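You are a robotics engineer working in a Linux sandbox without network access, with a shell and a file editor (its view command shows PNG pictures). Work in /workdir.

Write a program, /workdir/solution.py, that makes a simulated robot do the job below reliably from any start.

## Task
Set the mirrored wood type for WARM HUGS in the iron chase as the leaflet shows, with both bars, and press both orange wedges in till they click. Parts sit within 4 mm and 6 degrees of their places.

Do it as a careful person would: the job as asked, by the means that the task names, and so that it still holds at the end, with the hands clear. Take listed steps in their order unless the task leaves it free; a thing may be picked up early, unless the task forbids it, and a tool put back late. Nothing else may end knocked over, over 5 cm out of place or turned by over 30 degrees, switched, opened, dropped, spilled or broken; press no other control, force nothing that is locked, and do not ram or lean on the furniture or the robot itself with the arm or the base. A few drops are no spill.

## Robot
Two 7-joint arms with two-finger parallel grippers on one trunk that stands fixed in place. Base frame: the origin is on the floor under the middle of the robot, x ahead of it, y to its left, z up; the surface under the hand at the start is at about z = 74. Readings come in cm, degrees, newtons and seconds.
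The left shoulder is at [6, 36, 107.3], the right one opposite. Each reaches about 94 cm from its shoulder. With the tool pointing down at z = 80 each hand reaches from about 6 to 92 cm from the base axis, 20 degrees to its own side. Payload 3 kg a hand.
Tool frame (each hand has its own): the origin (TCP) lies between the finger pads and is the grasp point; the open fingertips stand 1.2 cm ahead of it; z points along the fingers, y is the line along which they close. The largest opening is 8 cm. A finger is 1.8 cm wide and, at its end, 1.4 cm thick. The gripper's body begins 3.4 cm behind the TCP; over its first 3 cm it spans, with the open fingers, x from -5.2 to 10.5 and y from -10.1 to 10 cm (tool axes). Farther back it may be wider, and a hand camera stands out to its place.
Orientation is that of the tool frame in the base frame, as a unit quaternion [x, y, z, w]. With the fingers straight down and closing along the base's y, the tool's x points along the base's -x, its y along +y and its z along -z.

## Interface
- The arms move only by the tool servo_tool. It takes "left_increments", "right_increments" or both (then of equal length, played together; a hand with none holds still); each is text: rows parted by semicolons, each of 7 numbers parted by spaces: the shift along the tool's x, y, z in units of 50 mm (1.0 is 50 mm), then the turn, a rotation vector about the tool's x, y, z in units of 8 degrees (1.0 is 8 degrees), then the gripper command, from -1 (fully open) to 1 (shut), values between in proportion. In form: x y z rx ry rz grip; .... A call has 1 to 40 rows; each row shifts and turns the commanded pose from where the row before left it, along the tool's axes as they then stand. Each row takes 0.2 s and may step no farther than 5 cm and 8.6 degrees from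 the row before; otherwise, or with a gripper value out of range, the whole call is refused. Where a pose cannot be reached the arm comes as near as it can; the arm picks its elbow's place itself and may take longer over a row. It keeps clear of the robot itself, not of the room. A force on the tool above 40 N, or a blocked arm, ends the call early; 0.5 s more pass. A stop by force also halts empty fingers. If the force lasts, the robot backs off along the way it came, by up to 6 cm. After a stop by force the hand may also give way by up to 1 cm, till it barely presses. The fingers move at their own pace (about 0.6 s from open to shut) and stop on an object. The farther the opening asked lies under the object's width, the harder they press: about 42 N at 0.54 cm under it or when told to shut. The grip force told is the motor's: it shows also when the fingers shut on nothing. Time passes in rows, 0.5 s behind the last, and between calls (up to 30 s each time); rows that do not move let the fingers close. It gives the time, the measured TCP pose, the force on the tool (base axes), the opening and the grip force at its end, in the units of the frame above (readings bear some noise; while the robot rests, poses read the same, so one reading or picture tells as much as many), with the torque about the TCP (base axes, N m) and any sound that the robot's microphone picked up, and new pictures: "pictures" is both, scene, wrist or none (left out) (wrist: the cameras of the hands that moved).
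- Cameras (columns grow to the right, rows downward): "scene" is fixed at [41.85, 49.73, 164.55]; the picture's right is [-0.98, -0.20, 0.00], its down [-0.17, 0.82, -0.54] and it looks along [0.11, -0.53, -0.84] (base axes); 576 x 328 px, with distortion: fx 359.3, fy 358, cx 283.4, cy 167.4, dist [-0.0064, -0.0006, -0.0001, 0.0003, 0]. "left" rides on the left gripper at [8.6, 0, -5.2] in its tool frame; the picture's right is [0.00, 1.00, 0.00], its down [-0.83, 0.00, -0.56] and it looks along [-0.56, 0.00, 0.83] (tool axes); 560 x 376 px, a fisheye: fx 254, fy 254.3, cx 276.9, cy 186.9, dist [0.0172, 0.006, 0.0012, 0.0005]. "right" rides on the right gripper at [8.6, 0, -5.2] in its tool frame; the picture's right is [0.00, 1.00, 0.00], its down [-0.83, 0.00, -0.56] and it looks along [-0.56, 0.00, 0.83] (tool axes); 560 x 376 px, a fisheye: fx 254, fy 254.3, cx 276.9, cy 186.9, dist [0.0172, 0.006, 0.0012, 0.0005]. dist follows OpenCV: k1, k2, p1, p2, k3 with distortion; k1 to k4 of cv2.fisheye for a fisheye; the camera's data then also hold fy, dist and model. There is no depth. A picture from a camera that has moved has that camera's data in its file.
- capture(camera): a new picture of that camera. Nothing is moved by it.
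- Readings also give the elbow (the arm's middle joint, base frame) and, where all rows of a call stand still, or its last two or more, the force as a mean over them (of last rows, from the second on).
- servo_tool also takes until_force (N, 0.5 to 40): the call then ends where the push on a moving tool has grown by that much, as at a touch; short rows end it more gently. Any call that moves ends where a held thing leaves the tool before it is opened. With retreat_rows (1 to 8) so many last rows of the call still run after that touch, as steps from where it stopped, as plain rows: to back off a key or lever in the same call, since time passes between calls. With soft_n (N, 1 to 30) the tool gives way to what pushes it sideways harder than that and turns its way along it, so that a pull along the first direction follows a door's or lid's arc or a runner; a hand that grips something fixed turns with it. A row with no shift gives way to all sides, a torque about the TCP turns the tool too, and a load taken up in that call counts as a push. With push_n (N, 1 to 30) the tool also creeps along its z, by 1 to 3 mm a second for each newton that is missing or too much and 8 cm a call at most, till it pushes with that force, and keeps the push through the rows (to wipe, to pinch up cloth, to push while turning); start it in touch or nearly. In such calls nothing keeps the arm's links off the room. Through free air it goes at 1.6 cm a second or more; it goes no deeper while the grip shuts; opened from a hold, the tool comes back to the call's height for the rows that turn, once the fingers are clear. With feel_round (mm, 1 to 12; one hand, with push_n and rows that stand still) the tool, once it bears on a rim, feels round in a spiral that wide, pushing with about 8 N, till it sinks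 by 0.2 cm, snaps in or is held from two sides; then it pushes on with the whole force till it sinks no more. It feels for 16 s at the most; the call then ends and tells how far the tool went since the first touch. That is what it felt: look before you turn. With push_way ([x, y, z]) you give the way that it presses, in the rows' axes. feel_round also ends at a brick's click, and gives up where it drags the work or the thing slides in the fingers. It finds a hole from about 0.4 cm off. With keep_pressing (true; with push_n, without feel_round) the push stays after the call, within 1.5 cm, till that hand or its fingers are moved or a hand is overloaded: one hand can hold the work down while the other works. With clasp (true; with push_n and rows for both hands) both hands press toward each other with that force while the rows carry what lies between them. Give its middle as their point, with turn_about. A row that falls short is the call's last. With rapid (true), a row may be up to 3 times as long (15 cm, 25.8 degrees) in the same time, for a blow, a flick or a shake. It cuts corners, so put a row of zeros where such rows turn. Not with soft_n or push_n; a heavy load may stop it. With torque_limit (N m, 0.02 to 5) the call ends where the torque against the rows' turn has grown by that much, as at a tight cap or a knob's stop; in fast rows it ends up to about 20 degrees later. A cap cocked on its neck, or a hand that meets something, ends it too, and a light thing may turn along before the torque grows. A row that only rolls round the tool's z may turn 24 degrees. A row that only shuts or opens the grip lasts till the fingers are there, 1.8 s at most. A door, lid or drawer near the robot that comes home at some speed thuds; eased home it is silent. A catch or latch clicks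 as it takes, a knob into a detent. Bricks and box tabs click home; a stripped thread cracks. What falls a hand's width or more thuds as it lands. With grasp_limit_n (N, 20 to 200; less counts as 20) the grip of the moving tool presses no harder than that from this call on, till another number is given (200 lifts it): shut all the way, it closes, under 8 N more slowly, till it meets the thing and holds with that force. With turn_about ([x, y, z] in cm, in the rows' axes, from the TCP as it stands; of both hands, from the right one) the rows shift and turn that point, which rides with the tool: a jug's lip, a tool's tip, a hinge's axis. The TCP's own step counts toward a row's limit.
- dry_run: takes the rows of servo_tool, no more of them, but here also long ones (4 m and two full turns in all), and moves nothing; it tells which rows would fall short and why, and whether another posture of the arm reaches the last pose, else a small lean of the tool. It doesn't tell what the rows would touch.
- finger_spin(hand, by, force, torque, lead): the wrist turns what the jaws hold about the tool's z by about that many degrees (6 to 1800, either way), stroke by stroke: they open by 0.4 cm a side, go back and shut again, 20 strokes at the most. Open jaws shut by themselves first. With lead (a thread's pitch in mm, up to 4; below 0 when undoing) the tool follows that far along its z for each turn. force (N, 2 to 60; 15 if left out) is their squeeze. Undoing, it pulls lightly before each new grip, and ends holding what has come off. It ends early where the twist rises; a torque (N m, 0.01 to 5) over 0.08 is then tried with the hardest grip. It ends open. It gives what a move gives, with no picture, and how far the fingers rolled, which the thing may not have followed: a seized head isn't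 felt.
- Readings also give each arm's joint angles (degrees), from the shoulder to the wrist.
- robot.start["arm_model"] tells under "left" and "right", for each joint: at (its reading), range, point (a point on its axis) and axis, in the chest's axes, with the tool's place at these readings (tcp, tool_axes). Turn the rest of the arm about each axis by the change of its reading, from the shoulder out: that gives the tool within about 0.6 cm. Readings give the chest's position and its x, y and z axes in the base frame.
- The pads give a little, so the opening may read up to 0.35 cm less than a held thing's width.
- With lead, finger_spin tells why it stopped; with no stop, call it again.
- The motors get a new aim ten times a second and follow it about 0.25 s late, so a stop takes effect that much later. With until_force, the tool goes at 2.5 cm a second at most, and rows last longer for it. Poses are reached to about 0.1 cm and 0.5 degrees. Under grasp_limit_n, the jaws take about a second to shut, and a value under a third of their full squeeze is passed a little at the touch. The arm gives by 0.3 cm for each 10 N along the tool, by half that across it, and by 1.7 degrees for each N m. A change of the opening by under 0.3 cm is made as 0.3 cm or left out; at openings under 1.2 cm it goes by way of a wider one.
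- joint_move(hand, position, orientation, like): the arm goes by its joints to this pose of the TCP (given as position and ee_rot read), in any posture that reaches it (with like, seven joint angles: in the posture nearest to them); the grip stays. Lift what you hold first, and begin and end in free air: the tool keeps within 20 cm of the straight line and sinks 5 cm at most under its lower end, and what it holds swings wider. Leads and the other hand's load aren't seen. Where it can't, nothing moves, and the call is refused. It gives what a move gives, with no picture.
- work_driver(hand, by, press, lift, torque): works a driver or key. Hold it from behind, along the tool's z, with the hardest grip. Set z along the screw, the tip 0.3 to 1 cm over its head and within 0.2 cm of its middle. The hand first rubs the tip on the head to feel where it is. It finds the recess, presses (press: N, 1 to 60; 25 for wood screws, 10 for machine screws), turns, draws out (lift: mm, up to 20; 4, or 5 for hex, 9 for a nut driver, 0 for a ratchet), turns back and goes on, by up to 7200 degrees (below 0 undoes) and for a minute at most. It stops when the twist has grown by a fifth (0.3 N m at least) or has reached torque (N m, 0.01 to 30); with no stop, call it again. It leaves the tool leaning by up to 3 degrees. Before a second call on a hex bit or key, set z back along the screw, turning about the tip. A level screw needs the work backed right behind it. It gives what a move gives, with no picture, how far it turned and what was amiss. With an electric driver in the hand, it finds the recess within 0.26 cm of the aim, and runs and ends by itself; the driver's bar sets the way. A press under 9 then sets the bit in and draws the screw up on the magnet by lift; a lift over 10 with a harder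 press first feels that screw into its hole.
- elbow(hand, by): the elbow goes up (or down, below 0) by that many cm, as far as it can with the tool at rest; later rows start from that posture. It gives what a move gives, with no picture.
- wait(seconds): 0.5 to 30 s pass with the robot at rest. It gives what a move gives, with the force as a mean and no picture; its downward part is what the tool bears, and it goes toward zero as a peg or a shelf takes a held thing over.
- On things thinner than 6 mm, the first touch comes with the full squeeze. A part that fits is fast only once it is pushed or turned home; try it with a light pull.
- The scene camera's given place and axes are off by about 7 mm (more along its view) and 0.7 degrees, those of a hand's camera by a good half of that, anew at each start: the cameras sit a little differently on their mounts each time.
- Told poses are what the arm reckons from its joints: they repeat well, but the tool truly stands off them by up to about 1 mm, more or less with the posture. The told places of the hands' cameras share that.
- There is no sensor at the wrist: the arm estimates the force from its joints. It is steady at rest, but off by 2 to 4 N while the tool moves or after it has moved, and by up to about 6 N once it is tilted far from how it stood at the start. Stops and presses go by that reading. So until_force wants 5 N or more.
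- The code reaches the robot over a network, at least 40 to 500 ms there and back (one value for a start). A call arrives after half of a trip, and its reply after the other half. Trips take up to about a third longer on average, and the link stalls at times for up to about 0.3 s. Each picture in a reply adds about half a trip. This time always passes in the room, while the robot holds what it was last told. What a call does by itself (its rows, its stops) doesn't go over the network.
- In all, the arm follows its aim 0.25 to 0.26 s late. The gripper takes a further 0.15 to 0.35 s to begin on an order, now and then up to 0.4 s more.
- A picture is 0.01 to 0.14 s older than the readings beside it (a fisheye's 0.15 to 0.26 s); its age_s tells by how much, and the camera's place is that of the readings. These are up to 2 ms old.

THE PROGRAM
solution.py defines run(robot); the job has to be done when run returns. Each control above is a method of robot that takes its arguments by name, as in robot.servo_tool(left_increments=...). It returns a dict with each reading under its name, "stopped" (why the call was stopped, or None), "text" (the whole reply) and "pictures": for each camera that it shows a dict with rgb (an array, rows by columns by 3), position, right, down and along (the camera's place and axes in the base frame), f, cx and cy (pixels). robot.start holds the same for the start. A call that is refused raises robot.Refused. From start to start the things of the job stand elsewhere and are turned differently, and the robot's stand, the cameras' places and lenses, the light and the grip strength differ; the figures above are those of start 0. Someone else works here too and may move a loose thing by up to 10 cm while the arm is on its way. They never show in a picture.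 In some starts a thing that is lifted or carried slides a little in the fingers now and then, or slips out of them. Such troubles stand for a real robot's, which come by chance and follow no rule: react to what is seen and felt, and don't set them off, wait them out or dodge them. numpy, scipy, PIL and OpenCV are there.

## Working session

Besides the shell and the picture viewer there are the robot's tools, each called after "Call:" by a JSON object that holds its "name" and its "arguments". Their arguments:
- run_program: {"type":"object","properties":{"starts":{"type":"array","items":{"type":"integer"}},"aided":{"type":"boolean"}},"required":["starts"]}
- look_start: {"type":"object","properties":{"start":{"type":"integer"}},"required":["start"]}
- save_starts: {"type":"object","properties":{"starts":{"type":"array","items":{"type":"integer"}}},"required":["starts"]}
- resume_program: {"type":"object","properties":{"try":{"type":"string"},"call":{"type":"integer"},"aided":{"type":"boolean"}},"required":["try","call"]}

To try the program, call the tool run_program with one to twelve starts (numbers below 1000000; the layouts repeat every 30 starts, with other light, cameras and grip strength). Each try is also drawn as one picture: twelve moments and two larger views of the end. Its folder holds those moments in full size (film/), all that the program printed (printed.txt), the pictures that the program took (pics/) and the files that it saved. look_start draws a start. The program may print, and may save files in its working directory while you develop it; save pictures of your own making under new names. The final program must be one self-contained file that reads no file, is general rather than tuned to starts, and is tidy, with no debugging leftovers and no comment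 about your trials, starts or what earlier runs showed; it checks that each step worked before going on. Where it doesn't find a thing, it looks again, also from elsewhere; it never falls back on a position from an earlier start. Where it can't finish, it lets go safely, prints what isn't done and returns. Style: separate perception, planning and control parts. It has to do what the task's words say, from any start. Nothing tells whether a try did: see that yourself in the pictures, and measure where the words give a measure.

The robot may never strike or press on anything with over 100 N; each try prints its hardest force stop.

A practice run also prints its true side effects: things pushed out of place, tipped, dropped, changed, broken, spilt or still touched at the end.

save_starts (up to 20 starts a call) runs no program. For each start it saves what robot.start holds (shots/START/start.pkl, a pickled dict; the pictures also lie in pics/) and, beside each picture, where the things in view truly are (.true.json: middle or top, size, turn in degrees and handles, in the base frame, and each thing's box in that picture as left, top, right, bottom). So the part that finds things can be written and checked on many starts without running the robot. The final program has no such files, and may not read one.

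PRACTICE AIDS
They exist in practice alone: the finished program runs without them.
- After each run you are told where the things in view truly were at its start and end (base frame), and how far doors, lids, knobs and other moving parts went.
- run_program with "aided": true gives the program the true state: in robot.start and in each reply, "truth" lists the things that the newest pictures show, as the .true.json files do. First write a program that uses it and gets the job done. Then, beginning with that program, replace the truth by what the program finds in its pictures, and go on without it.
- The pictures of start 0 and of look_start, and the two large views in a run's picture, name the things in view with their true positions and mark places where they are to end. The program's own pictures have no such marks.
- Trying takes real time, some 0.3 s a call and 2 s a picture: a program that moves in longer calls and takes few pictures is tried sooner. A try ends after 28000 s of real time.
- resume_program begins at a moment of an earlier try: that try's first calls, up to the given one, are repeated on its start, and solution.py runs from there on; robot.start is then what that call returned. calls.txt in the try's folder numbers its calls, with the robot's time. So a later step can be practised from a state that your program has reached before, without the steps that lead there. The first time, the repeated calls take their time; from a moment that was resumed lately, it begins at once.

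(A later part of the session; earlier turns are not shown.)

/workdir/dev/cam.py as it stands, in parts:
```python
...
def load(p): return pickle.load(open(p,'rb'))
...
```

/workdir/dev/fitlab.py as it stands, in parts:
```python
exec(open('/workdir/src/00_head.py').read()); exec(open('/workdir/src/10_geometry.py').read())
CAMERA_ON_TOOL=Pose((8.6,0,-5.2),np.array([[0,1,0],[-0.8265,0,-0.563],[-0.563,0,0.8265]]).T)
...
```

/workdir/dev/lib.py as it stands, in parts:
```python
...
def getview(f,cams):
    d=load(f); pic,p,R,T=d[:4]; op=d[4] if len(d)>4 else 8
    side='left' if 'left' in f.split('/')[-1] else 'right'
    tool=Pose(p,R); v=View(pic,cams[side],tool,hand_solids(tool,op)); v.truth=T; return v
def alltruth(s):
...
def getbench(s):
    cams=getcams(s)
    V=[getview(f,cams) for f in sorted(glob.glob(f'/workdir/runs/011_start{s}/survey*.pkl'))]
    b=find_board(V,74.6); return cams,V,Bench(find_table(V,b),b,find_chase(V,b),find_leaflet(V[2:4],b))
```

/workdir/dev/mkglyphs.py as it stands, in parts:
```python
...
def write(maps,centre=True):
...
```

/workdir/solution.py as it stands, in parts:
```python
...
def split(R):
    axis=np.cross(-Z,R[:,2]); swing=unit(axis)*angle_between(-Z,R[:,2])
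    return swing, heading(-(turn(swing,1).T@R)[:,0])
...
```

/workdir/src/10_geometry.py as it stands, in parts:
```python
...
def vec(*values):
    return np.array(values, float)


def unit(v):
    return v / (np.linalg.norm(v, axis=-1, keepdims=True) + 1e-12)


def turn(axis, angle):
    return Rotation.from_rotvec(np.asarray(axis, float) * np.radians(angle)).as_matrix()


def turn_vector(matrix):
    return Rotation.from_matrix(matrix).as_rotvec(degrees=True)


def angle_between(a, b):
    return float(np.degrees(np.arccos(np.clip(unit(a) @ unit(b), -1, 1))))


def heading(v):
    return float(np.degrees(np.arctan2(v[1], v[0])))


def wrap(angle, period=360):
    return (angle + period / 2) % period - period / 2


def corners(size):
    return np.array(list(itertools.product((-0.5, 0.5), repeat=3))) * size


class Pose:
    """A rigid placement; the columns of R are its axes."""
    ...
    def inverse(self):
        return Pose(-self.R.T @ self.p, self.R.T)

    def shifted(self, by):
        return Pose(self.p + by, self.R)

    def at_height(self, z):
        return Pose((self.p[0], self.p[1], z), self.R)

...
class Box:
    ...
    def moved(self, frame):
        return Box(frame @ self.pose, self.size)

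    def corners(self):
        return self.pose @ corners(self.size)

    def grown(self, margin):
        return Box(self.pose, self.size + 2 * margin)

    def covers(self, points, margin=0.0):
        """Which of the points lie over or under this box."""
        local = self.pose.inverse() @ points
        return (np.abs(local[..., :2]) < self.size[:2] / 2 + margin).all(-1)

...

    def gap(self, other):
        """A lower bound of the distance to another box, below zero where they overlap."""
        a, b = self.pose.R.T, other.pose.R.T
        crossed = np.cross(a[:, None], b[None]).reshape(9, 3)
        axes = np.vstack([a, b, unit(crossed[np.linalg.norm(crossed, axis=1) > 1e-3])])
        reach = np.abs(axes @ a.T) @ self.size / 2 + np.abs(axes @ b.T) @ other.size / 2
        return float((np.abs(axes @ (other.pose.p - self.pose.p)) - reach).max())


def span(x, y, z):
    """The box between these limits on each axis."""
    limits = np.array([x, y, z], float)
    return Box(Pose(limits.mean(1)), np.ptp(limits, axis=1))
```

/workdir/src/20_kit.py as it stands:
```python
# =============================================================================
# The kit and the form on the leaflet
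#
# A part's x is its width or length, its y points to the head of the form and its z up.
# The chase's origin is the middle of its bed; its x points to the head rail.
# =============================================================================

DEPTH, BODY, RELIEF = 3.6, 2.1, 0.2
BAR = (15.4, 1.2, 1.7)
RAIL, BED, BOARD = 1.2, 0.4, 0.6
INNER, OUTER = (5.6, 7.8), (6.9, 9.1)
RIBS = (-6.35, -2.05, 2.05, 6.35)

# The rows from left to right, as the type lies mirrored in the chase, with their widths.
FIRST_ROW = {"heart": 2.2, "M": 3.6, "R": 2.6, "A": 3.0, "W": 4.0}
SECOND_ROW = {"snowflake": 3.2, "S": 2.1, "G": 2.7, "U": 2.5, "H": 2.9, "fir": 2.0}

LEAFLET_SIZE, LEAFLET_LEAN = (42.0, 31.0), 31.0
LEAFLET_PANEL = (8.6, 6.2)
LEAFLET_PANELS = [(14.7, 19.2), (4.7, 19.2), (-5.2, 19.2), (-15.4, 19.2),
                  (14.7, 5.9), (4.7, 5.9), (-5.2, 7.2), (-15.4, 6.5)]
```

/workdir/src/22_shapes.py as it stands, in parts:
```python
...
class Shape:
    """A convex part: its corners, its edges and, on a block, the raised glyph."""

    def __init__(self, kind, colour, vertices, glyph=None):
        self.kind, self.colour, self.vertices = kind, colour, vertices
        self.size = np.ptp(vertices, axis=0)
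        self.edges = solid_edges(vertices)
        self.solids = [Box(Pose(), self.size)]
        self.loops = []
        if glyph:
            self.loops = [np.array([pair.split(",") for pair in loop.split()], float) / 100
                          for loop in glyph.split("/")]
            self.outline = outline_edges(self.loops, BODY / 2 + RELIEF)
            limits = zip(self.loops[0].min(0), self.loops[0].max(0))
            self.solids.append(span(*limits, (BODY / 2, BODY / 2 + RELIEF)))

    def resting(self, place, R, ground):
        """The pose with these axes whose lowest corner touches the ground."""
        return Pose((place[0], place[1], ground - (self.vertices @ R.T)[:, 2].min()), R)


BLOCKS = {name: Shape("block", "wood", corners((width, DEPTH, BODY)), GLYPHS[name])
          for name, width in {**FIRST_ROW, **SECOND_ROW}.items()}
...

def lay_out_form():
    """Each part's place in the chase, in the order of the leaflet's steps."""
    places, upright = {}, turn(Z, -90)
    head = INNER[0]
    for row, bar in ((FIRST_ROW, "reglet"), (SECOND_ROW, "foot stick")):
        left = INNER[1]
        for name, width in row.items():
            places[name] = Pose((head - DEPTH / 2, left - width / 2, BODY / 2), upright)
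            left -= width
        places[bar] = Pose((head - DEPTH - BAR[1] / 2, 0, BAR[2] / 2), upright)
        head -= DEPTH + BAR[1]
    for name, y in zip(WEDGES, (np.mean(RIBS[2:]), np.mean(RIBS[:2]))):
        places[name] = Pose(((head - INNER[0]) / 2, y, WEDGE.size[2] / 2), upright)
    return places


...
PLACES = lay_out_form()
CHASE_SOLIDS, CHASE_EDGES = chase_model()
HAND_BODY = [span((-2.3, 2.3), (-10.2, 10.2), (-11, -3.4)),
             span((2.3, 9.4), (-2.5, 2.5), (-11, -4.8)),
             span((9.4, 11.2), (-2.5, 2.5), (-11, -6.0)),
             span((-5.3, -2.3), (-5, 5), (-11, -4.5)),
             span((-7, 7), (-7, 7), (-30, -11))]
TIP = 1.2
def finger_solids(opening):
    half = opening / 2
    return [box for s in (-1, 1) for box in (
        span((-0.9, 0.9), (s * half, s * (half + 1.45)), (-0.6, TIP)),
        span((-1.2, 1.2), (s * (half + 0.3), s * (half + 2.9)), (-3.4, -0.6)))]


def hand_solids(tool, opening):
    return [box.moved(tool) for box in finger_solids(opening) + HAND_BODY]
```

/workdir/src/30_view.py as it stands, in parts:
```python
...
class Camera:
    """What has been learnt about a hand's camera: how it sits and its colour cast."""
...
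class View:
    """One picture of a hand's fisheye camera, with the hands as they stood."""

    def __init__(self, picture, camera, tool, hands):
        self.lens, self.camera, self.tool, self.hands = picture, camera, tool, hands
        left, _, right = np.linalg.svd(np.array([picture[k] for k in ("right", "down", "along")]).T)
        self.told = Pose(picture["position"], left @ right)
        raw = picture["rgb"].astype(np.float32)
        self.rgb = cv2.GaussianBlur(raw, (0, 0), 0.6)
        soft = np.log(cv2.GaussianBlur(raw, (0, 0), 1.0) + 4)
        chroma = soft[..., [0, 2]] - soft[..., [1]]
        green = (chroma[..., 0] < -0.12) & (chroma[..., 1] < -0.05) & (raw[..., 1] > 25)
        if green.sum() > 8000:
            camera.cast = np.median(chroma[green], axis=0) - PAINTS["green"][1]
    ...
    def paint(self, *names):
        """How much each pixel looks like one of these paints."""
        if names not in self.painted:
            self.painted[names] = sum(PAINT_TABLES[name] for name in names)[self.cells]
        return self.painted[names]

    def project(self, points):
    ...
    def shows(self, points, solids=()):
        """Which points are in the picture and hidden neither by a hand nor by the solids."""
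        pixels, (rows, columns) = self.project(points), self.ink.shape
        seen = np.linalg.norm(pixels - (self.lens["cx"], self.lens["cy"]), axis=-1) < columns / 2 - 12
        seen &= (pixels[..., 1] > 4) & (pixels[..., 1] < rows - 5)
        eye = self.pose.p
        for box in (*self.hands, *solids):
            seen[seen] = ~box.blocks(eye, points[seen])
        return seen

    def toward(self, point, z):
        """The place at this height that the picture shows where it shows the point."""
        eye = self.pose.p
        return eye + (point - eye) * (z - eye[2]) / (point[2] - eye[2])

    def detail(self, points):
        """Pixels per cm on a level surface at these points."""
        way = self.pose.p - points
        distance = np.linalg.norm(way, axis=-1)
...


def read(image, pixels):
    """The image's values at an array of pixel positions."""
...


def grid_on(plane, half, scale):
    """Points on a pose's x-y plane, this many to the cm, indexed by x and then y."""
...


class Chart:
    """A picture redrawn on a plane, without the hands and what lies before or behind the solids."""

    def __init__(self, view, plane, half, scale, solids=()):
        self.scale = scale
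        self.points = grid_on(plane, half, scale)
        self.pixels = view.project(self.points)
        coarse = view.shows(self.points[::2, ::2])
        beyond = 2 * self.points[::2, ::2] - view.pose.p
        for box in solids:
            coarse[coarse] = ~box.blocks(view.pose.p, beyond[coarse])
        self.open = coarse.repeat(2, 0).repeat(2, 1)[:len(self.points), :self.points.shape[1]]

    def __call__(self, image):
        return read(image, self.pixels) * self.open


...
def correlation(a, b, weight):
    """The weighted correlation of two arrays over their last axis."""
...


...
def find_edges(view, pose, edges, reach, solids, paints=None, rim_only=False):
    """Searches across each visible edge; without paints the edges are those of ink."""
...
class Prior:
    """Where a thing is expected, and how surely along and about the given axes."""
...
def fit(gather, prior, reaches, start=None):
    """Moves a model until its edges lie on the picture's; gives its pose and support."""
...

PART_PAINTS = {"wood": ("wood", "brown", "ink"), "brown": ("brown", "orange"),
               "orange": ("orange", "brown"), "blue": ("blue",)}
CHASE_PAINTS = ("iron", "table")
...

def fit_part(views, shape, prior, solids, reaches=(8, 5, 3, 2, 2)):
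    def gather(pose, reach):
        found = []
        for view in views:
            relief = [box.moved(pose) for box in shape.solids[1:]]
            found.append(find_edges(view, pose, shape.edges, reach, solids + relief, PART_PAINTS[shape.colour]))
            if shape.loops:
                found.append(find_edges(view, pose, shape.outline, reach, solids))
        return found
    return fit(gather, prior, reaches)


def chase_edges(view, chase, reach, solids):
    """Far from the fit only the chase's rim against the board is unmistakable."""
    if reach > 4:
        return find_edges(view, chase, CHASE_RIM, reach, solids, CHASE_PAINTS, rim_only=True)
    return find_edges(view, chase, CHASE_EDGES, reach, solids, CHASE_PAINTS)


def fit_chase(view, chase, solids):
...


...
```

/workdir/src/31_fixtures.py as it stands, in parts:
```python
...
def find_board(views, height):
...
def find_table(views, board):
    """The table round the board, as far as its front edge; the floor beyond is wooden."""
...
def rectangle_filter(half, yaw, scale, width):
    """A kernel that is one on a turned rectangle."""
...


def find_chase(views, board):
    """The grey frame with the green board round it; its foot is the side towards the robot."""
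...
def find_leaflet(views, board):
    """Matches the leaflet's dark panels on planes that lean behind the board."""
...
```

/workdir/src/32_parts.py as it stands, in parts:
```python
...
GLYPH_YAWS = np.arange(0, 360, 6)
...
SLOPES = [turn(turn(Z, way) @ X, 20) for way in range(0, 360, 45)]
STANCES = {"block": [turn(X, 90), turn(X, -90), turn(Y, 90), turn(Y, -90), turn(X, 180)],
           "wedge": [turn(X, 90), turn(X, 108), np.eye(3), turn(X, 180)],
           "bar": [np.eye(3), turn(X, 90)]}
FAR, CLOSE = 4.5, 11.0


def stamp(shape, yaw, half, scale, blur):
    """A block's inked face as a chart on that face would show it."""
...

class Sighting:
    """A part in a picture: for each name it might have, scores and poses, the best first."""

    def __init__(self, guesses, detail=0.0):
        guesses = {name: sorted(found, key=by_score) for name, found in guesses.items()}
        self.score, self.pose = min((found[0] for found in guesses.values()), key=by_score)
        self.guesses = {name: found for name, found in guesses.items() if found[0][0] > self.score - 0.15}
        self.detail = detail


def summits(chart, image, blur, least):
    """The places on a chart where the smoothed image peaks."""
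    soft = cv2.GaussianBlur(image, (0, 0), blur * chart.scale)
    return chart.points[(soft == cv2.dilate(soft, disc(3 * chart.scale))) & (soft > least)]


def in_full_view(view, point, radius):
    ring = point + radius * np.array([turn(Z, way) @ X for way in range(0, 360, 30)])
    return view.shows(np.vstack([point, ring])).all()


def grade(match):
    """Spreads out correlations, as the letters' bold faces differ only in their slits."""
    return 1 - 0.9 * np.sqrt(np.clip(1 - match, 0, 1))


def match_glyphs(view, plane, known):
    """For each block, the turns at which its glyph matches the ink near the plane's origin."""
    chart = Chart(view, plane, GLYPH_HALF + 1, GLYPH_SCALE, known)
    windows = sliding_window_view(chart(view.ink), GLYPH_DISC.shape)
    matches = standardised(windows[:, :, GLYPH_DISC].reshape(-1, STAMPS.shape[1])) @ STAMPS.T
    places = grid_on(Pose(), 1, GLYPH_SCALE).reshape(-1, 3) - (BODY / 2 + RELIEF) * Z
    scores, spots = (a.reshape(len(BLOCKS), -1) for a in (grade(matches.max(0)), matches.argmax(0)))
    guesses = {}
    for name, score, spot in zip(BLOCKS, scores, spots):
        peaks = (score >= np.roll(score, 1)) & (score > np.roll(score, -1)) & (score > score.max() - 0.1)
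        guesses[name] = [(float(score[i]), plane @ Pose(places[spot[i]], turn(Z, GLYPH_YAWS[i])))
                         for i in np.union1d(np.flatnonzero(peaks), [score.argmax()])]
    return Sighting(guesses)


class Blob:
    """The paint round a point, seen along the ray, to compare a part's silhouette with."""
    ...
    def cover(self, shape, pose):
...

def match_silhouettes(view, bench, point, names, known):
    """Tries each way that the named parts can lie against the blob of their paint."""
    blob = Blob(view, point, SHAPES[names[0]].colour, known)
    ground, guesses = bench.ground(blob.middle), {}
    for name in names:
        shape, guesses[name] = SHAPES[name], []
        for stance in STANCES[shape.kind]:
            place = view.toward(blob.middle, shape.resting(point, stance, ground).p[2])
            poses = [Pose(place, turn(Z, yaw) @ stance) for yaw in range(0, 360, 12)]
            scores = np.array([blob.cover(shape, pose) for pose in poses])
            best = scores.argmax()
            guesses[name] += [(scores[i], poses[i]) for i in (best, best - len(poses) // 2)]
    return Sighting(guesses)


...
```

```bash
cd /workdir && sed -n '/^def run/,$p' runs/007_start3/solution.py; echo ------; sed -n '/^def run/,$p' runs/008_start3/solution.py; echo -----; sed -n '/^def run/,$p' runs/010_start3/solution.py; cut -c1-220 runs/008_start3/printed.txt | tail -45
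```

```text
def run(robot):
    A={1:Arm(robot,'left'),-1:Arm(robot,'right')}
    T={t['name']:t for t in robot.start['truth']}
    C=vec(65.3,3,75.0); cur=[None]
    def park(a): a.move(a.aim.at_height(max(90,a.aim.p[2])),Pose((38,42*a.sign,103),upright(-20*a.sign)))
    def use(sg):
        if cur[0] and cur[0]!=sg: park(A[cur[0]])
        cur[0]=sg; return A[sg]
    def report(a,name,tag):
        tr=a.shot(tag+'_'+name.replace(' ','_'))
        for t in tr:
            if t['name']==name: print('   TRUTH',name,t['centre'],t['yaw'],t['tilt'])
    def pick(a,p,yaw,width,name):
        g=Pose(p,upright(yaw)); a.asked=width+1.4
        a.move(a.aim.at_height(84),g.at_height(84),g.at_height(p[2]+2)); a.move(g,step=1,tag='down'); a.grip(width-.8,'grip'); a.move(g.at_height(81),step=2)
        return g
    for a in A.values(): park(a)
    print(robot.dry_run(left_increments='0 0 0 0 0 0 -1; -14 0 2 0 0 0 -1'))
    for r,row in enumerate(ROWS):
        y=7.8
        for k,(n,w) in enumerate(row):
            t=T[n+' block']; c=np.array(t['centre']); yaw=t['yaw']; top=t['foot_top_z'][0]+2.1
            a=use(1 if c[1]>0 else -1); print('=====',n)
            if n=='letter u':
                g=pick(a,vec(*c[:2],top+1.2-1.2),yaw+90,w,n); c=vec(52,8,0); yaw=-90
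                a.move(Pose((52,8,81),upright(0)),Pose((52,8,76.75),upright(0))); a.grip(w+1.4); a.move(a.aim.at_height(82))
            over=.8 if r==0 else .6
            py=-90*a.sign; gy=py+wrap(yaw+90)
            mid=heading(c-vec(6,36*a.sign,0))-45*a.sign
            if abs(wrap(gy-mid))>155: py+=180; gy+=180; print('other yaw')
            pick(a,vec(*c[:2],top+1.2-over),gy,3.6,n)
            goal=Pose(C+vec(3.8-4.8*r,y-w/2,2.1+1.2-over),upright(py)); y-=w
            drop=.12 if r==0 else over+.2+.1
            start=goal.shifted(vec(-.25,-.25,0))
            a.move(start.at_height(81)); report(a,n+' block','hover')
            if k==len(row)-1:
                a.move(start.shifted(Z*1.45),step=.5,tag='high'); a.move(goal.shifted(vec(-.25,.15,1.45)),step=.08,tag='side',until_force=7)
                a.move(a.aim.at_height(goal.p[2]+drop),step=.2,tag='low',until_force=8)
            else:
                a.move(start.shifted(Z*2.5),step=1); a.move(start.shifted(Z*drop),step=.3,tag='low',until_force=8)
            a.move(goal.shifted(vec(.12,.12,drop)),step=.1,tag='push',hold=1)
            a.move(Pose(a.pose.p,goal.R),tag='relax')
            a.grip(4.0,'open'); a.move(a.aim.at_height(81),step=1); report(a,n+' block','after')
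        n=['brown reglet bar','blue foot stick'][r]; t=T[n]; c=np.array(t['centre']); a=use(1 if c[1]>0 else -1); print('=====',n)
        gy=-45*a.sign+wrap(t['yaw']+45*a.sign,180); over=.6
        pick(a,vec(*c[:2],76.3+1.2-over),gy,1.2,n)
        goal=Pose(C+vec(1.4-4.8*r,0,1.7+1.2-over),upright(-90*a.sign)); drop=2.3+.1-1.7+over
        a.move(goal.at_height(81).shifted(-.3*X)); report(a,n,'hover')
        low=Pose(goal.p+vec(-.2,-.25*a.sign,drop+.1),turn(X,-4*a.sign)@goal.R)
        a.move(low,step=.3,tag='low',until_force=8); report(a,n,'low')
        a.move(low.shifted(vec(0,.45*a.sign,0)),step=.08,tag='side',until_force=6)
        a.move(a.aim.shifted(vec(.2,0,0)),step=.08,tag='fwd',until_force=6)
        a.grip(1.8,'open'); a.move(a.aim.at_height(81),step=1); report(a,n,'after')
    for a in A.values(): park(a)
------
def run(robot):
    A={1:Arm(robot,'left'),-1:Arm(robot,'right')}
    C=vec(65.5,3,75.0)
    def park(a): a.move(a.aim.at_height(max(90,a.aim.p[2])),Pose((38,42*a.sign,103),upright(-20*a.sign)))
    def report(a,tag):
        tr=a.shot(tag+a.side)
        print('   TRUTH',tag,[(t['centre'],t['yaw'],t['tilt']) for t in tr if ('wedge' in t['name'] and abs(t['centre'][1]-a.pose.p[1])<7) or 'chase' in t['name'] or 'stick' in t['name']])
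    for sg,c,yaw in ((1,(59.9,37.1),-128),(-1,(64.9,-23.7),-124)):
        a=A[sg]; a.asked=5.2
        # tool heading is opposite to the tip
        g=Pose((*c,76.1),upright(yaw+90+180)); S=vec(55,3+22*sg,74.6)
        a.move(g.at_height(84),g.at_height(79)); report(a,'w0'); a.move(g,step=1); a.grip(2.8,'grip'); 
        a.move(g.at_height(80),Pose(S+5.4*Z,upright(0))); a.move(Pose(S+1.55*Z,upright(0)),step=1); a.grip(5.2); a.move(a.aim.at_height(80)); report(a,'w1')
        R=turn(Y,50)@DOWN; g=Pose(S+vec(.6+.25,0,1.56),R)
        a.move(g.shifted(4*Z)); report(a,'w2'); a.move(g,step=.5,tag='tiltdown',until_force=8); a.grip(2.8,'grip'); report(a,'w3')
        held=a.pose.inverse()@Pose(S+.7*Z,turn(Y,90))
        a.move(g.shifted(6*Z)); 
        slot=C+vec(-4.85,4.2*sg,1.0)
        if sg==1:
            t=Pose(S+1.0*Z+.1*Z,turn(Y,6))@held.inverse()
            a.move(t.shifted(5*Z)); report(a,'w4'); a.move(t,step=.5,tag='stand',until_force=8); report(a,'w5'); a.grip(4.2,'open'); a.move(t.shifted(4*Z),step=1)
            a.asked=5.0; g=Pose(S+vec(-.1,0,2+1.2-.7),upright(0)); a.move(g.shifted(3*Z)); report(a,'w6'); a.move(g,step=1); a.grip(2.8,'grip')
            t=Pose(slot+vec(-.1,0,1.5),upright(0)); a.move(g.at_height(81),t.at_height(81)); report(a,'w7')
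            a.move(t.shifted(.55*Z),step=.2,tag='in',until_force=8); report(a,'w8'); a.grip(4.0,'open'); a.move(t.at_height(81)); report(a,'w9')
        else:
            t=Pose(slot+.95*Z)@held.inverse()
            a.move(t.shifted(4*Z)); report(a,'w4'); a.move(t,step=.3,tag='in',until_force=8); report(a,'w5'); a.grip(4.2,'open'); a.move(t.shifted(4*Z),step=1)
            a.move(Pose(slot,upright(0)).at_height(81)); report(a,'w9')
        a.grip(0); p=Pose(slot+vec(-.1,0,2.2),upright(0))
        for dz in (1.0,.7,.5,.4,.3,.2,.1,0,-.1,-.2,-.3,-.4,-.5,-.6,-.7):
            o=a.move(p.shifted(dz*Z),step=.5,tag='press',hold=1)
            if a.force[2]>24: break
        print(o['text'][-400:])
        a.move(p.at_height(81)); report(a,'w10')
        park(a)
-----
def run(robot):
    def go(dz,**kw):
        o=robot.servo_tool(left_increments='0 0 %.4f 0 0 0 1'%(dz/5),**kw)
        print(round(dz,2),o['left_position'],o['left_ft_force'],o['stopped'],o.get('heard'))
        return o
    def show():
        o=robot.capture(camera='left'); print([(t['name'][:6],t['centre'],t['yaw'],t['tilt'],t['foot_top_z']) for t in o['truth'] if 'wedge' in t['name'] or 'stick' in t['name']])
    go(2.6)
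    for extra in (0,3,9):
        n=0
        for k in range(16):
            o=go(.1); n+=1
            if o.get('heard'): break
        for k in range(extra): go(.1); n+=1
        print(robot.wait(seconds=1).get('heard'))
        for k in range(n): go(-.1)
        go(-1); print(robot.wait(seconds=2).get('heard')); show(); go(1)
    go(-3,pictures='wrist')
l press [60.55  7.2  77.7 ] [ 0.05 -0.05  0.52] [0.1 0.  0.3] F [-3.8  1.6 14.5] w 0.0 24.0  []
l press [60.55  7.2  77.6 ] [ 0.07 -0.06  0.62] [0.1 0.  0.3] F [-3.3  1.2 13.8] w 0.0 24.1  []
l press [60.55  7.2  77.5 ] [ 0.07 -0.05  0.71] [-0.3 -0.1  0. ] F [-6.2  2.2 31. ] w 0.0 24.1  []
, -0.6]
right_ft_torque: [0.05, -0.12, 0.1]
right_gripper_width: 1.81
right_grip_force: 0.1
right_joint angles: [6.0, -39.5, -16.6, 160.1, -12.3, 58.6, -20.5]
right_elbow: [-7.7, -39.8, 136.7]
left joints allow a turn about the tool's z of: [270.0, -50.0]
chest position: [-0.07, -0.0, 107.3]
chest axes: [[1.0, 0.0, 0.0008], [0.0, 1.0, 0.0], [-0.0008, 0.0, 1.0]]
stops so far: 1, the hardest at 40 N
l  [60.55  7.2  81.  ] [-0.1   0.16 -1.44] [0.  0.3 0. ] F [ 0.  -0.4 -0.5] w 0.0 23.8  []
   TRUTH w10 [([62.1, 3.0, 75.8], -90.0, 0), ([60.6, 7.2, 76.0], 90.0, 0)]
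r  [ 64.9 -23.7  79. ] [ 0.08 -0.27  0.07] [ 0.2  0.2 -0.7] F [-0.7 -0.8 -1.7] w 5.21 0.1  []
   TRUTH w0 [([62.1, 3.0, 75.8], -90.0, 0), ([64.9, -23.7, 75.3], -124.0, 90), ([65.5, 3.0, 75.4], -90.0, 0)]
r grip [ 64.9  -23.7   76.09] [ 0.03 -0.03 -0.06] [ 0.2  0.2 -0.2] F [-1.3 -2.6  0.6] w 3.51 31.9  []
   TRUTH w1 [([62.1, 3.0, 75.8], -90.0, 0), ([55.1, -19.0, 75.3], 90.0, 90)]
   TRUTH w2 [([62.1, 3.0, 75.8], -90.0, 0), ([55.1, -19.0, 75.3], 90.0, 90)]
r tiltdown [ 55.85 -19.    76.16] [ 0.    0.   -0.03] [-0.2 -0.1 -0.3] F [-2.3  0.1 -0.2] w 5.21 0.1  []
r grip [ 55.85 -19.    76.16] [0.   0.   0.01] [-0.1  0.1  0.2] F [-2.2  0.9 -0.3] w 3.54 32.0  []
   TRUTH w3 [([62.1, 3.0, 75.8], -90.0, 0), ([55.1, -19.0, 75.3], 90.0, 90)]
   TRUTH w4 [([62.1, 3.0, 75.8], -90.0, 0), ([60.7, -1.3, 80.9], 90.0, 2)]
r in [59.78 -1.2  77.81] [-0.04 -0.09  0.4 ] [-0.   0.2 -0.3] F [-0.3 -1.5  0.9] w 3.51 30.4 stopped in row 14 (right hand): the force on the tool changed by as mu []
   TRUTH w5 [([62.1, 3.0, 75.8], -90.0, 0), ([60.7, -1.3, 77.2], 90.0, 2)]
r open [59.74 -1.28 78.21] [0. 0. 0.] [0. 0. 0.] F [-0.4 -1.5  0.6] w 4.21 0.1  []
   TRUTH w9 [([62.1, 3.0, 75.8], -90.0, 0), ([60.8, -1.4, 76.6], 95.0, 23)]
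r press [60.55 -1.2  79.2 ] [0.04 0.03 0.19] [ 0.2 -0.3  0.1] F [-1.2 -1.   5.1] w 0.0 24.4  []
r press [60.55 -1.2  78.9 ] [0.08 0.04 0.48] [ 0.1 -0.3  0.1] F [-2.5 -2.  10.1] w 0.0 23.9  []
r press [60.55 -1.2  78.7 ] [0.09 0.04 0.67] [ 0.1 -0.3  0.1] F [-3.7 -2.6 14.1] w 0.0 24.1  []
r press [60.55 -1.2  78.6 ] [0.11 0.05 0.73] [-0.5 -0.1  0.1] F [-4.8 -3.4 28.7] w 0.0 23.9  []
]
right_ft_torque: [-0.45, -0.15, 0.13]
right_gripper_width: 0.0
right_grip_force: 23.9
right_joint angles: [63.1, 47.1, -33.2, 101.5, 35.6, 42.6, 11.1]
right_elbow: [22.61, -13.22, 123.82]
right joints allow a turn about the tool's z of: [120.0, -270.0]
chest position: [-0.09, -0.0, 107.31]
chest axes: [[1.0, 0.0, 0.0006], [0.0, 1.0, 0.0], [-0.0006, 0.0, 1.0]]
stops so far: 1, the hardest at 40 N
r  [60.55 -1.2  81.  ] [-0.2  -0.09 -1.47] [0.1 0.2 0.1] F [ 0.5 -0.4  0.3] w 0.0 25.1  []
   TRUTH w10 [([62.1, 3.0, 75.8], -90.0, 0), ([60.7, -1.3, 76.6], 91.0, 21)]
r  [ 38. -42. 103.] [-0.18  0.03 -0.17] [ 0.6 -0.  -0.3] F [-1.  -0.7  0.3] w 0.0 24.2  []
```

```bash
cd /workdir && grep -n -i "short" runs/007_start3/printed.txt | cut -c1-900 | head -5; grep -h -i "short\|stopped" runs/011_start*/printed.txt | cut -c1-420 | sort | uniq | head -12; sed -n '1,/^def run/p' runs/008_start3/solution.py | tail -42 | cut -c1-200; python - <<'E'
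import pickle,glob,numpy as np
for s in (0,1,2,7,13,22):
    d=pickle.load(open(f'/workdir/shots/{s}/start.pkl','rb')); print(s,d['left_position'],d['right_position'],d['chest position'])
print(d['arm_model']['left'])
E
```

```text
1:{'stopped': None, 'text': 'left hand would fall short: row 2 (row 2: the arm is stretched; short by 19.8 cm and 0.0 degrees; no clear posture reaches the last pose from here)', 'left hand would fall short': 'row 2 (row 2: the arm is stretched; short by 19.8 cm and 0.0 degrees; no clear posture reaches the last pose from here)', 'truth': [{'name': 'letter w block', 'centre': [72.5, -15.6, 75.8], 'size': [4.0, 3.6, 2.3], 'yaw': 43.0, 'tilt': 0, 'foot_top_z': [74.6, 76.9]}, {'name': 'letter a block', 'centre': [82.0, 32.8, 75.2], 'size': [3.0, 3.6, 2.3], 'yaw': 140.0, 'tilt': 0, 'foot_top_z': [74.0, 76.3]}, {'name': 'letter r block', 'centre': [47.8, -22.3, 75.8], 'size': [2.6, 3.6, 2.3], 'yaw': 110.0, 'tilt': 0, 'foot_top_z': [74.6, 76.9]}, {'name': 'letter m block', 'centre': [54.6, 37.8, 75.8], 'size': [3.6, 3.6, 2.3], 'yaw': 73.0, 'tilt': 0, 'foot_top_z': [74.6, 76.9]}, {'name': 'hear
    ["stopped in row 5 (left hand): the force on the tool changed by as much as was asked; the commanded pose now lies on the row's line, as far along as the tool got"]
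    ["stopped in row 6 (left hand): the force on the tool changed by as much as was asked; the commanded pose now lies on the row's line, as far along as the tool got"]
    ["stopped in row 6 (right hand): the force on the tool changed by as much as was asked; the commanded pose now lies on the row's line, as far along as the tool got"]
    ["stopped in row 7 (left hand): the force on the tool changed by as much as was asked; the commanded pose now lies on the row's line, as far along as the tool got"]
    ["stopped in row 7 (right hand): the force on the tool changed by as much as was asked; the commanded pose now lies on the row's line, as far along as the tool got"]
        s.read(robot.start); s.aim=s.pose; s.doubt=0.02**2; s.n=0
    def read(s,o):
        s.o=o; s.pose=Pose(o[s.side+'_position'],Rotation.from_quat(o[s.side+'_ee_rot']).as_matrix())
        s.force=np.array(o[s.side+'_ft_force']); s.opening=o[s.side+'_gripper_width']
    def unwrapped(s,pose):
        mid=heading(pose.p-vec(6,36*s.sign,0))-45*s.sign
        return mid+wrap(split(pose.R)[1]-mid)
    def path(s,a,b,step):
        sa,sb=split(a.R)[0],split(b.R)[0]; ya,yb=s.unwrapped(a),s.unwrapped(b)
        n=max(1,int(np.ceil(max(np.linalg.norm(b.p-a.p)/step,(np.linalg.norm(sb-sa)+abs(yb-ya))/8))))
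        return [Pose(a.p+(b.p-a.p)*t,turn(sa+(sb-sa)*t,1)@upright(ya+(yb-ya)*t)) for t in np.arange(1,n+1)/n]
    def text(s,poses):
        rows=[]
        for a,b in zip(poses,poses[1:]):
            d=a.inverse()@b; rows.append(' '.join('%.6f'%v for v in (*d.p/5,*turn_vector(d.R)/8,1-s.asked/4)))
        return '; '.join(rows)
    def move(s,*way,step=4.0,hold=0,tag='',**kw):
        poses=[s.aim]
        for w in way: poses+=s.path(poses[-1],w,step)
        poses+=[poses[-1]]*hold
        for i in range(0,len(poses)-1,40):
            part=poses[i:i+41]
            o=s.robot.servo_tool(**{s.side+'_increments':s.text(part)},**kw); s.read(o)
            s.aim=part[-1]; off=s.pose.p-s.aim.p
            if o['stopped'] or np.linalg.norm(off)>.6:
                s.aim=s.pose; s.doubt=.05**2; break
            s.doubt+=(.002*np.linalg.norm(part[-1].p-part[0].p))**2
            if np.linalg.norm(s.force)<5:
                g=s.doubt/(s.doubt+.045**2); s.doubt*=1-g
                s.aim=s.aim.nudged(np.r_[g*off,np.radians(turn_vector(s.pose.R@s.aim.R.T))*.15])
        extra=[l for l in o['text'].split('\n') if 'sound' in l or 'click' in l or 'short' in l or 'left the' in l]
        if tag or o['stopped'] or extra or np.linalg.norm(s.pose.p-poses[-1].p)>.2:
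            print(s.side[0],tag,poses[-1].p.round(2),(s.pose.p-poses[-1].p).round(2),turn_vector(s.pose.R@poses[-1].R.T).round(1),'F',s.force,'w',s.opening,o[s.side+'_grip_force'],(o['stopped'] or '')
        return o
    def grip(s,w,tag='',**kw):
        s.asked=w; return s.move(hold=1,tag=tag,**kw)
    def shot(s,name):
        s.move(hold=1)
        o=s.robot.capture(camera=s.side); s.n+=1
        pickle.dump((o['pictures'][s.side],s.pose.p,s.pose.R,o.get('truth'),s.opening),open(name+'.pkl','wb'))
        return o.get('truth')
def run(robot):
0 [48.08, 6.59, 100.47] [46.36, -26.61, 105.31] [0.01, 0.01, 107.28]
1 [55.88, 22.06, 107.57] [51.89, -23.81, 101.77] [0.0, 0.0, 107.3]
2 [46.71, 28.54, 103.24] [50.44, -13.78, 102.9] [-0.01, -0.0, 107.31]
7 [48.1, 33.92, 105.05] [61.46, -14.36, 103.45] [0.01, -0.03, 107.28]
13 [51.48, 17.1, 108.67] [54.93, -24.78, 102.17] [0.01, -0.0, 107.3]
22 [56.57, 33.34, 102.9] [61.07, -18.23, 103.53] [-0.0, -0.01, 107.28]
{'at': [0.69, -4.27, 2.34, 130.19, 0.2, 53.91, 3.0], 'range': [[-164.0, 164.0], [-99.0, 99.0], [-164.0, 164.0], [6.0, 174.0], [-164.0, 164.0], [-33.0, 179.0], [-209.0, 119.0]], 'point': [[6.0, 36.0, 0.0], [6.0, 36.0, 0.0], [3.65, 36.03, 31.51], [11.86, 35.59, 32.13], [47.75, 33.74, 16.28], [47.75, 33.74, 16.28], [56.57, 33.3, 5.6]], 'axis': [[0.0, 0.0, -1.0], [0.0121, 0.9999, 0.0], [0.0745, -0.0009, -0.9972], [0.0528, 0.9986, 0.003], [-0.8088, 0.041, 0.5867], [0.0508, 0.9987, 0.0003], [-0.0028, -0.0001, 1.0]], 'slides': [False, False, False, False, False, False, False], 'tcp': [56.6, 33.3, -4.4], 'tool_axes': [[-1.0, -0.0016, -0.0028], [-0.0016, 1.0, 0.0001], [0.0028, 0.0001, -1.0]]}
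```

```bash
cd /workdir && python - <<'E'
p='/workdir/src/10_geometry.py'; s=open(p).read()
a=s.index('\n    def gap(self'); b=s.index('\n\ndef span')
s=s[:a]+s[b:]
s=s.rstrip()+'''


def top_of(box):
    return box.pose.p[2] + box.size[2] / 2


def gap(boxes, others):
    """A lower bound of the distance between two sets of boxes, below zero where they overlap."""
    (here, a, size_a), (there, b, size_b) = (
        [np.array(column) for column in zip(*((box.pose.p, box.pose.R.T, box.size) for box in group))]
        for group in (boxes, others))
    a, b = np.broadcast_arrays(a[:, None], b[None])
    crossed = np.cross(a[:, :, :, None], b[:, :, None]).reshape(*a.shape[:2], 9, 3)
    crossed = np.where(np.linalg.norm(crossed, axis=-1, keepdims=True) > 1e-3, unit(crossed), a[:, :, :1])
    axes = np.concatenate([a, b, crossed], axis=2)
    reach = sum((np.abs(axes @ frame.swapaxes(-1, -2)) * size[..., None, :]).sum(-1)
                for frame, size in ((a, size_a[:, None]), (b, size_b[None]))) / 2
    apart = np.abs((axes * (there[None] - here[:, None])[:, :, None]).sum(-1))
    return float((apart - reach).max(-1).min())


'''
s=s.replace('''def heading(v):''','''def misturn(a, b):
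    """The angle between two orientations."""
    return float(np.degrees(np.arccos(np.clip((np.sum(a * b) - 1) / 2, -1, 1))))


def heading(v):''')
s=s.replace('''    def grown(self, margin):
        return Box(self.pose, self.size + 2 * margin)''','''    def grown(self, margin):
        return Box(self.pose, self.size + 2 * np.asarray(margin))''')
open(p,'w').write(s)

p='/workdir/src/22_shapes.py'; s=open(p).read()
s=s.replace('''    """A convex part: its corners, its edges and, on a block, the raised glyph."""

    def __init__(self, kind, colour, vertices, glyph=None):
        self.kind, self.colour, self.vertices = kind, colour, vertices
''','''    """A convex part: its corners, its edges and, on a block, the raised glyph.

    Its twins are the turns that leave it looking the same, its stances the ways it can lie.
    """

    def __init__(self, kind, colour, vertices, twins, stances, glyph=None):
        self.kind, self.colour, self.vertices = kind, colour, vertices
        self.twins, self.stances = [np.eye(3), *twins], [np.eye(3), *stances]
''')
a=s.index('BLOCKS = {'); b=s.index('def lay_out_form')
s=s[:a].rstrip()+'''

    def levelled(self, R):
        """The orientation nearest to R in which the part lies on a level surface."""
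        lying = [turn(Z, heading((R @ twin.T @ stance.T)[:, 0])) @ stance @ twin
                 for stance in self.stances for twin in self.twins]
        return min(lying, key=lambda other: misturn(other, R))

    def twin_near(self, pose, R):
        """The same placement, described with the axes that are nearest to R."""
        return Pose(pose.p, min((pose.R @ twin for twin in self.twins), key=lambda other: misturn(other, R)))


ABOUT_FACE, UPSIDE_DOWN = turn(Z, 180), turn(X, 180)
FALLEN = [turn(X, 90), turn(X, -90), turn(Y, 90), turn(Y, -90), UPSIDE_DOWN]
BLOCKS = {name: Shape("block", "wood", corners((width, DEPTH, BODY)),
                      [ABOUT_FACE] if name in ("H", "snowflake") else [], FALLEN, GLYPHS[name])
          for name, width in {**FIRST_ROW, **SECOND_ROW}.items()}
BARS = {name: Shape("bar", colour, corners(BAR), [ABOUT_FACE, UPSIDE_DOWN, turn(Y, 180)], [turn(X, 90)])
        for name, colour in (("reglet", "brown"), ("foot stick", "blue"))}
WEDGE_CORNERS = np.array([(x, side * half, z) for x in (-1.8, 1.8) for side in (-1, 1)
                          for half, z in ((0.7, 1.0), (0.7, -0.1), (0.4, -1.0))])
WEDGE = Shape("wedge", "orange", WEDGE_CORNERS, [ABOUT_FACE], [turn(X, 90), turn(X, 72), UPSIDE_DOWN])
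WEDGES = ["left wedge", "right wedge"]
SHAPES = {**BLOCKS, **BARS, **dict.fromkeys(WEDGES, WEDGE)}


'''+s[b:]
s=s.replace('''    def resting(self''','''    def solids_at(self, pose):
        return [box.moved(pose) for box in self.solids]

    def resting(self''')
open(p,'w').write(s)
p='/workdir/src/20_kit.py'; s=open(p).read(); open(p,'w').write(s.rstrip()+'\n\n')

p='/workdir/src/30_view.py'; s=open(p).read()
s=s.replace('"brown": ("brown", "orange"),\n','"brown": ("brown", "orange", "wood"),\n')
s=s.replace("relief = [box.moved(pose) for box in shape.solids[1:]]","relief = shape.solids_at(pose)[1:]")
open(p,'w').write(s)

p='/workdir/src/32_parts.py'; s=open(p).read()
a=s.index('STANCES = {'); b=s.index('FAR, CLOSE')
s=s[:a]+s[b:]
a=s.index('class Sighting'); b=s.index('def summits')
s=s[:a]+'''class Sighting:
    """A part in a picture: for each shape it might have, scores and poses, the best first."""

    def __init__(self, guesses, detail=0.0, doubt=0.15):
        guesses = {shape: sorted(found, key=by_score) for shape, found in guesses.items()}
        self.shape = max(guesses, key=lambda shape: guesses[shape][0][0])
        self.score, self.pose = guesses[self.shape][0]
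        self.guesses = {shape: found for shape, found in guesses.items() if found[0][0] > self.score - doubt}
        self.detail, self.name = detail, None

    def fallen(self):
        return self.shape.kind == "block" and self.pose.R[2, 2] < 0.5

    def worth(self):
        return min(self.detail, CLOSE) * self.score ** 2

    def solids(self):
        return self.shape.solids_at(self.pose)

    def overlaps(self, other):
        near = np.linalg.norm(self.pose.p - other.pose.p) < 1.8
        return near or gap(self.solids(), other.solids()) < -0.7


'''+s[b:]
s=s.replace("for name, score, spot in zip(BLOCKS, scores, spots):","for shape, score, spot in zip(BLOCKS.values(), scores, spots):")
s=s.replace("""        guesses[name] = [(float(score[i]), plane @ Pose(places[spot[i]], turn(Z, GLYPH_YAWS[i])))
                         for i in""","""        guesses[shape] = [(float(score[i]), plane @ Pose(places[spot[i]], turn(Z, GLYPH_YAWS[i])))
                          for i in""")
a=s.index('def match_silhouettes')
s=s[:a]+'''def match_silhouettes(view, bench, point, shapes, known):
    """Tries each way that these shapes can lie against the blob of their paint."""
    blob = Blob(view, point, shapes[0].colour, known)
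    ground, guesses = bench.ground(blob.middle), {}
    for shape in shapes:
        guesses[shape] = []
        for stance in shape.stances[1:] if shape.loops else shape.stances:
            place = view.toward(blob.middle, shape.resting(point, stance, ground).p[2])
            poses = [Pose(place, turn(Z, yaw) @ stance) for yaw in range(0, 360, 12)]
            scores = np.array([blob.cover(shape, pose) for pose in poses])
            best = scores.argmax()
            guesses[shape] += [(scores[i], poses[i]) for i in (best, best - len(poses) // 2)]
    return Sighting(guesses)


def sight_block(view, bench, point, missing, known):
    """A block by its glyph, level or leaning, or else a missing one that has fallen over."""
    face = view.toward(point, bench.ground(point) + BODY + RELIEF)
    found = match_glyphs(view, Pose(face), known)
    if 0.4 < found.score < 0.82 and bench.uneven(face, 3.5):
        leaning = max((match_glyphs(view, Pose(face + 0.2 * Z, R), known) for R in SLOPES), key=lambda s: s.score)
        found = leaning if leaning.score > found.score + 0.03 else found
    if found.score > 0.64:
        return [found]
    return [match_silhouettes(view, bench, point, missing, known)] if missing else []


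def sight_bar(view, bench, shape, chart):
    """The longest stripe of the bar's paint with other colours on both sides of it."""
    painted, seen = chart(view.paint(shape.colour)), chart.open.astype(np.float32)
    if painted.sum() < 8 * chart.scale ** 2:
        return []
    score, pose = -1, None
    for yaw in range(0, 180, 6):
        core, near, far = (rectangle_filter(vec(*half), yaw, chart.scale, 10.5)
                           for half in ((7.5, 0.6), (8.2, 1.5), (9.5, 2.6)))
        inside, around = (cv2.filter2D(painted, -1, k / k.sum()) for k in (core, far - near))
        shown = cv2.filter2D(seen, -1, core / core.sum())
        scores = (inside - 1.5 * around) / np.maximum(shown, 0.7) ** 0.5
        if scores.max() > score:
            score, pose = float(scores.max()), Pose(chart.points.reshape(-1, 3)[scores.argmax()], turn(Z, yaw))
    poses = [shape.resting(pose.p, pose.R @ stance, bench.ground(pose.p)) for stance in shape.stances]
    return [Sighting({shape: [(score, Pose(view.toward(pose.p, p.p[2]), p.R)) for p in poses]})]


def likeness(view, shape, pose, support, known=()):
    """How well a fitted part explains the picture, from 0 to about 1."""
    if shape.loops and pose.R[:, 2] @ unit(view.pose.p - pose.p) > 0.3 and pose.R[2, 2] > 0.5:
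        chart = Chart(view, pose @ Pose((0, 0, BODY / 2 + RELIEF)), 2.2, 20)
        face = (np.abs(grid_on(Pose(), 2.2, 20)[..., :2]) < shape.size[:2] / 2 + 0.05).all(-1) & chart.open
        match = correlation(*(a.ravel() for a in (chart(view.ink), stamp(shape, 0, 2.2, 20, 0.075), face)))
        return 0.3 * support + 0.7 * float(grade(match)) + 0.1
    if shape.kind == "bar":
        return support
    return 0.7 * support + 0.3 * Blob(view, pose.p, shape.colour, known).cover(shape, pose)


def measure(view, bench, shape, guess, known):
    """Fits a part as it lies level and, where the ground is uneven, as it leans."""
    hiding = known + bench.chase_solids()[1:]
    level = shape.resting(guess.p, shape.levelled(guess.R), bench.ground(guess.p))
    level = Pose(view.toward(guess.p, level.p[2]), level.R)
    pose, support = fit_part(view, shape, Prior(level, (0.6, 0.6, 0.02), (0.1, 0.1, 8)), hiding)
    best = (likeness(view, shape, pose, support, known), pose)
    if bench.uneven(np.vstack([pose.p, pose @ shape.vertices]), 0.8):
        pose, _ = fit_part(view, shape, Prior(guess, (0.6, 0.6, 0.4), (12, 12, 8)), hiding)
        sink = bench.headroom(shape, pose)
        pose = Pose(view.toward(pose.p, pose.p[2] - sink), pose.R) if abs(sink) < 0.6 else pose
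        pose, support = fit_part(view, shape, Prior(pose, (0.3, 0.3, 0.08), (4, 4, 4)), hiding, (4, 3, 2))
        score = likeness(view, shape, pose, support, known)
        best = (score, pose) if score > best[0] + 0.03 else best
    return best


def examine(view, bench, sighting, known):
    """The sighting with its likeliest guesses fitted to the picture."""
    ranked = sorted(((score, shape, pose) for shape, found in sighting.guesses.items() for score, pose in found),
                    key=by_score)
    guesses = {}
    for _, shape, pose in ranked[:10]:
        guesses.setdefault(shape, []).append(measure(view, bench, shape, pose, known))
    return Sighting(guesses, sighting.detail, 0.15 if sighting.fallen() else 0.05)


def sight_parts(view, bench, shapes, missing):
    """What the picture shows of the loose parts, measured where they are close."""
    known = bench.form_solids()
    masks = [box.grown(0.1) for box in known]
    chart = Chart(view, bench.table.pose.at_height(bench.height + 2), bench.table.size[:2] / 2, 3, masks)
    chart.open &= (view.detail(chart.points) > FAR) & ~bench.leaflet_floor().covers(chart.points)
    found = [s for shape in shapes if shape.kind == "bar" for s in sight_bar(view, bench, shape, chart)]
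    if WEDGE in shapes:
        found += [match_silhouettes(view, bench, point, [WEDGE], masks)
                  for point in summits(chart, chart(view.paint("orange")), 0.8, 0.25) if in_full_view(view, point, 2)]
    if any(shape.kind == "block" for shape in shapes):
        wooden = chart(view.paint("ink") + 0.4 * view.paint("brown") + 0.3 * view.paint("wood"))
        found += [s for point in summits(chart, wooden, 1, 0.15) if in_full_view(view, point, 2.3)
                  for s in sight_block(view, bench, point, missing, masks)]
    kept = []
    for sighting in sorted(found, key=lambda s: 0.3 * s.fallen() - s.score):
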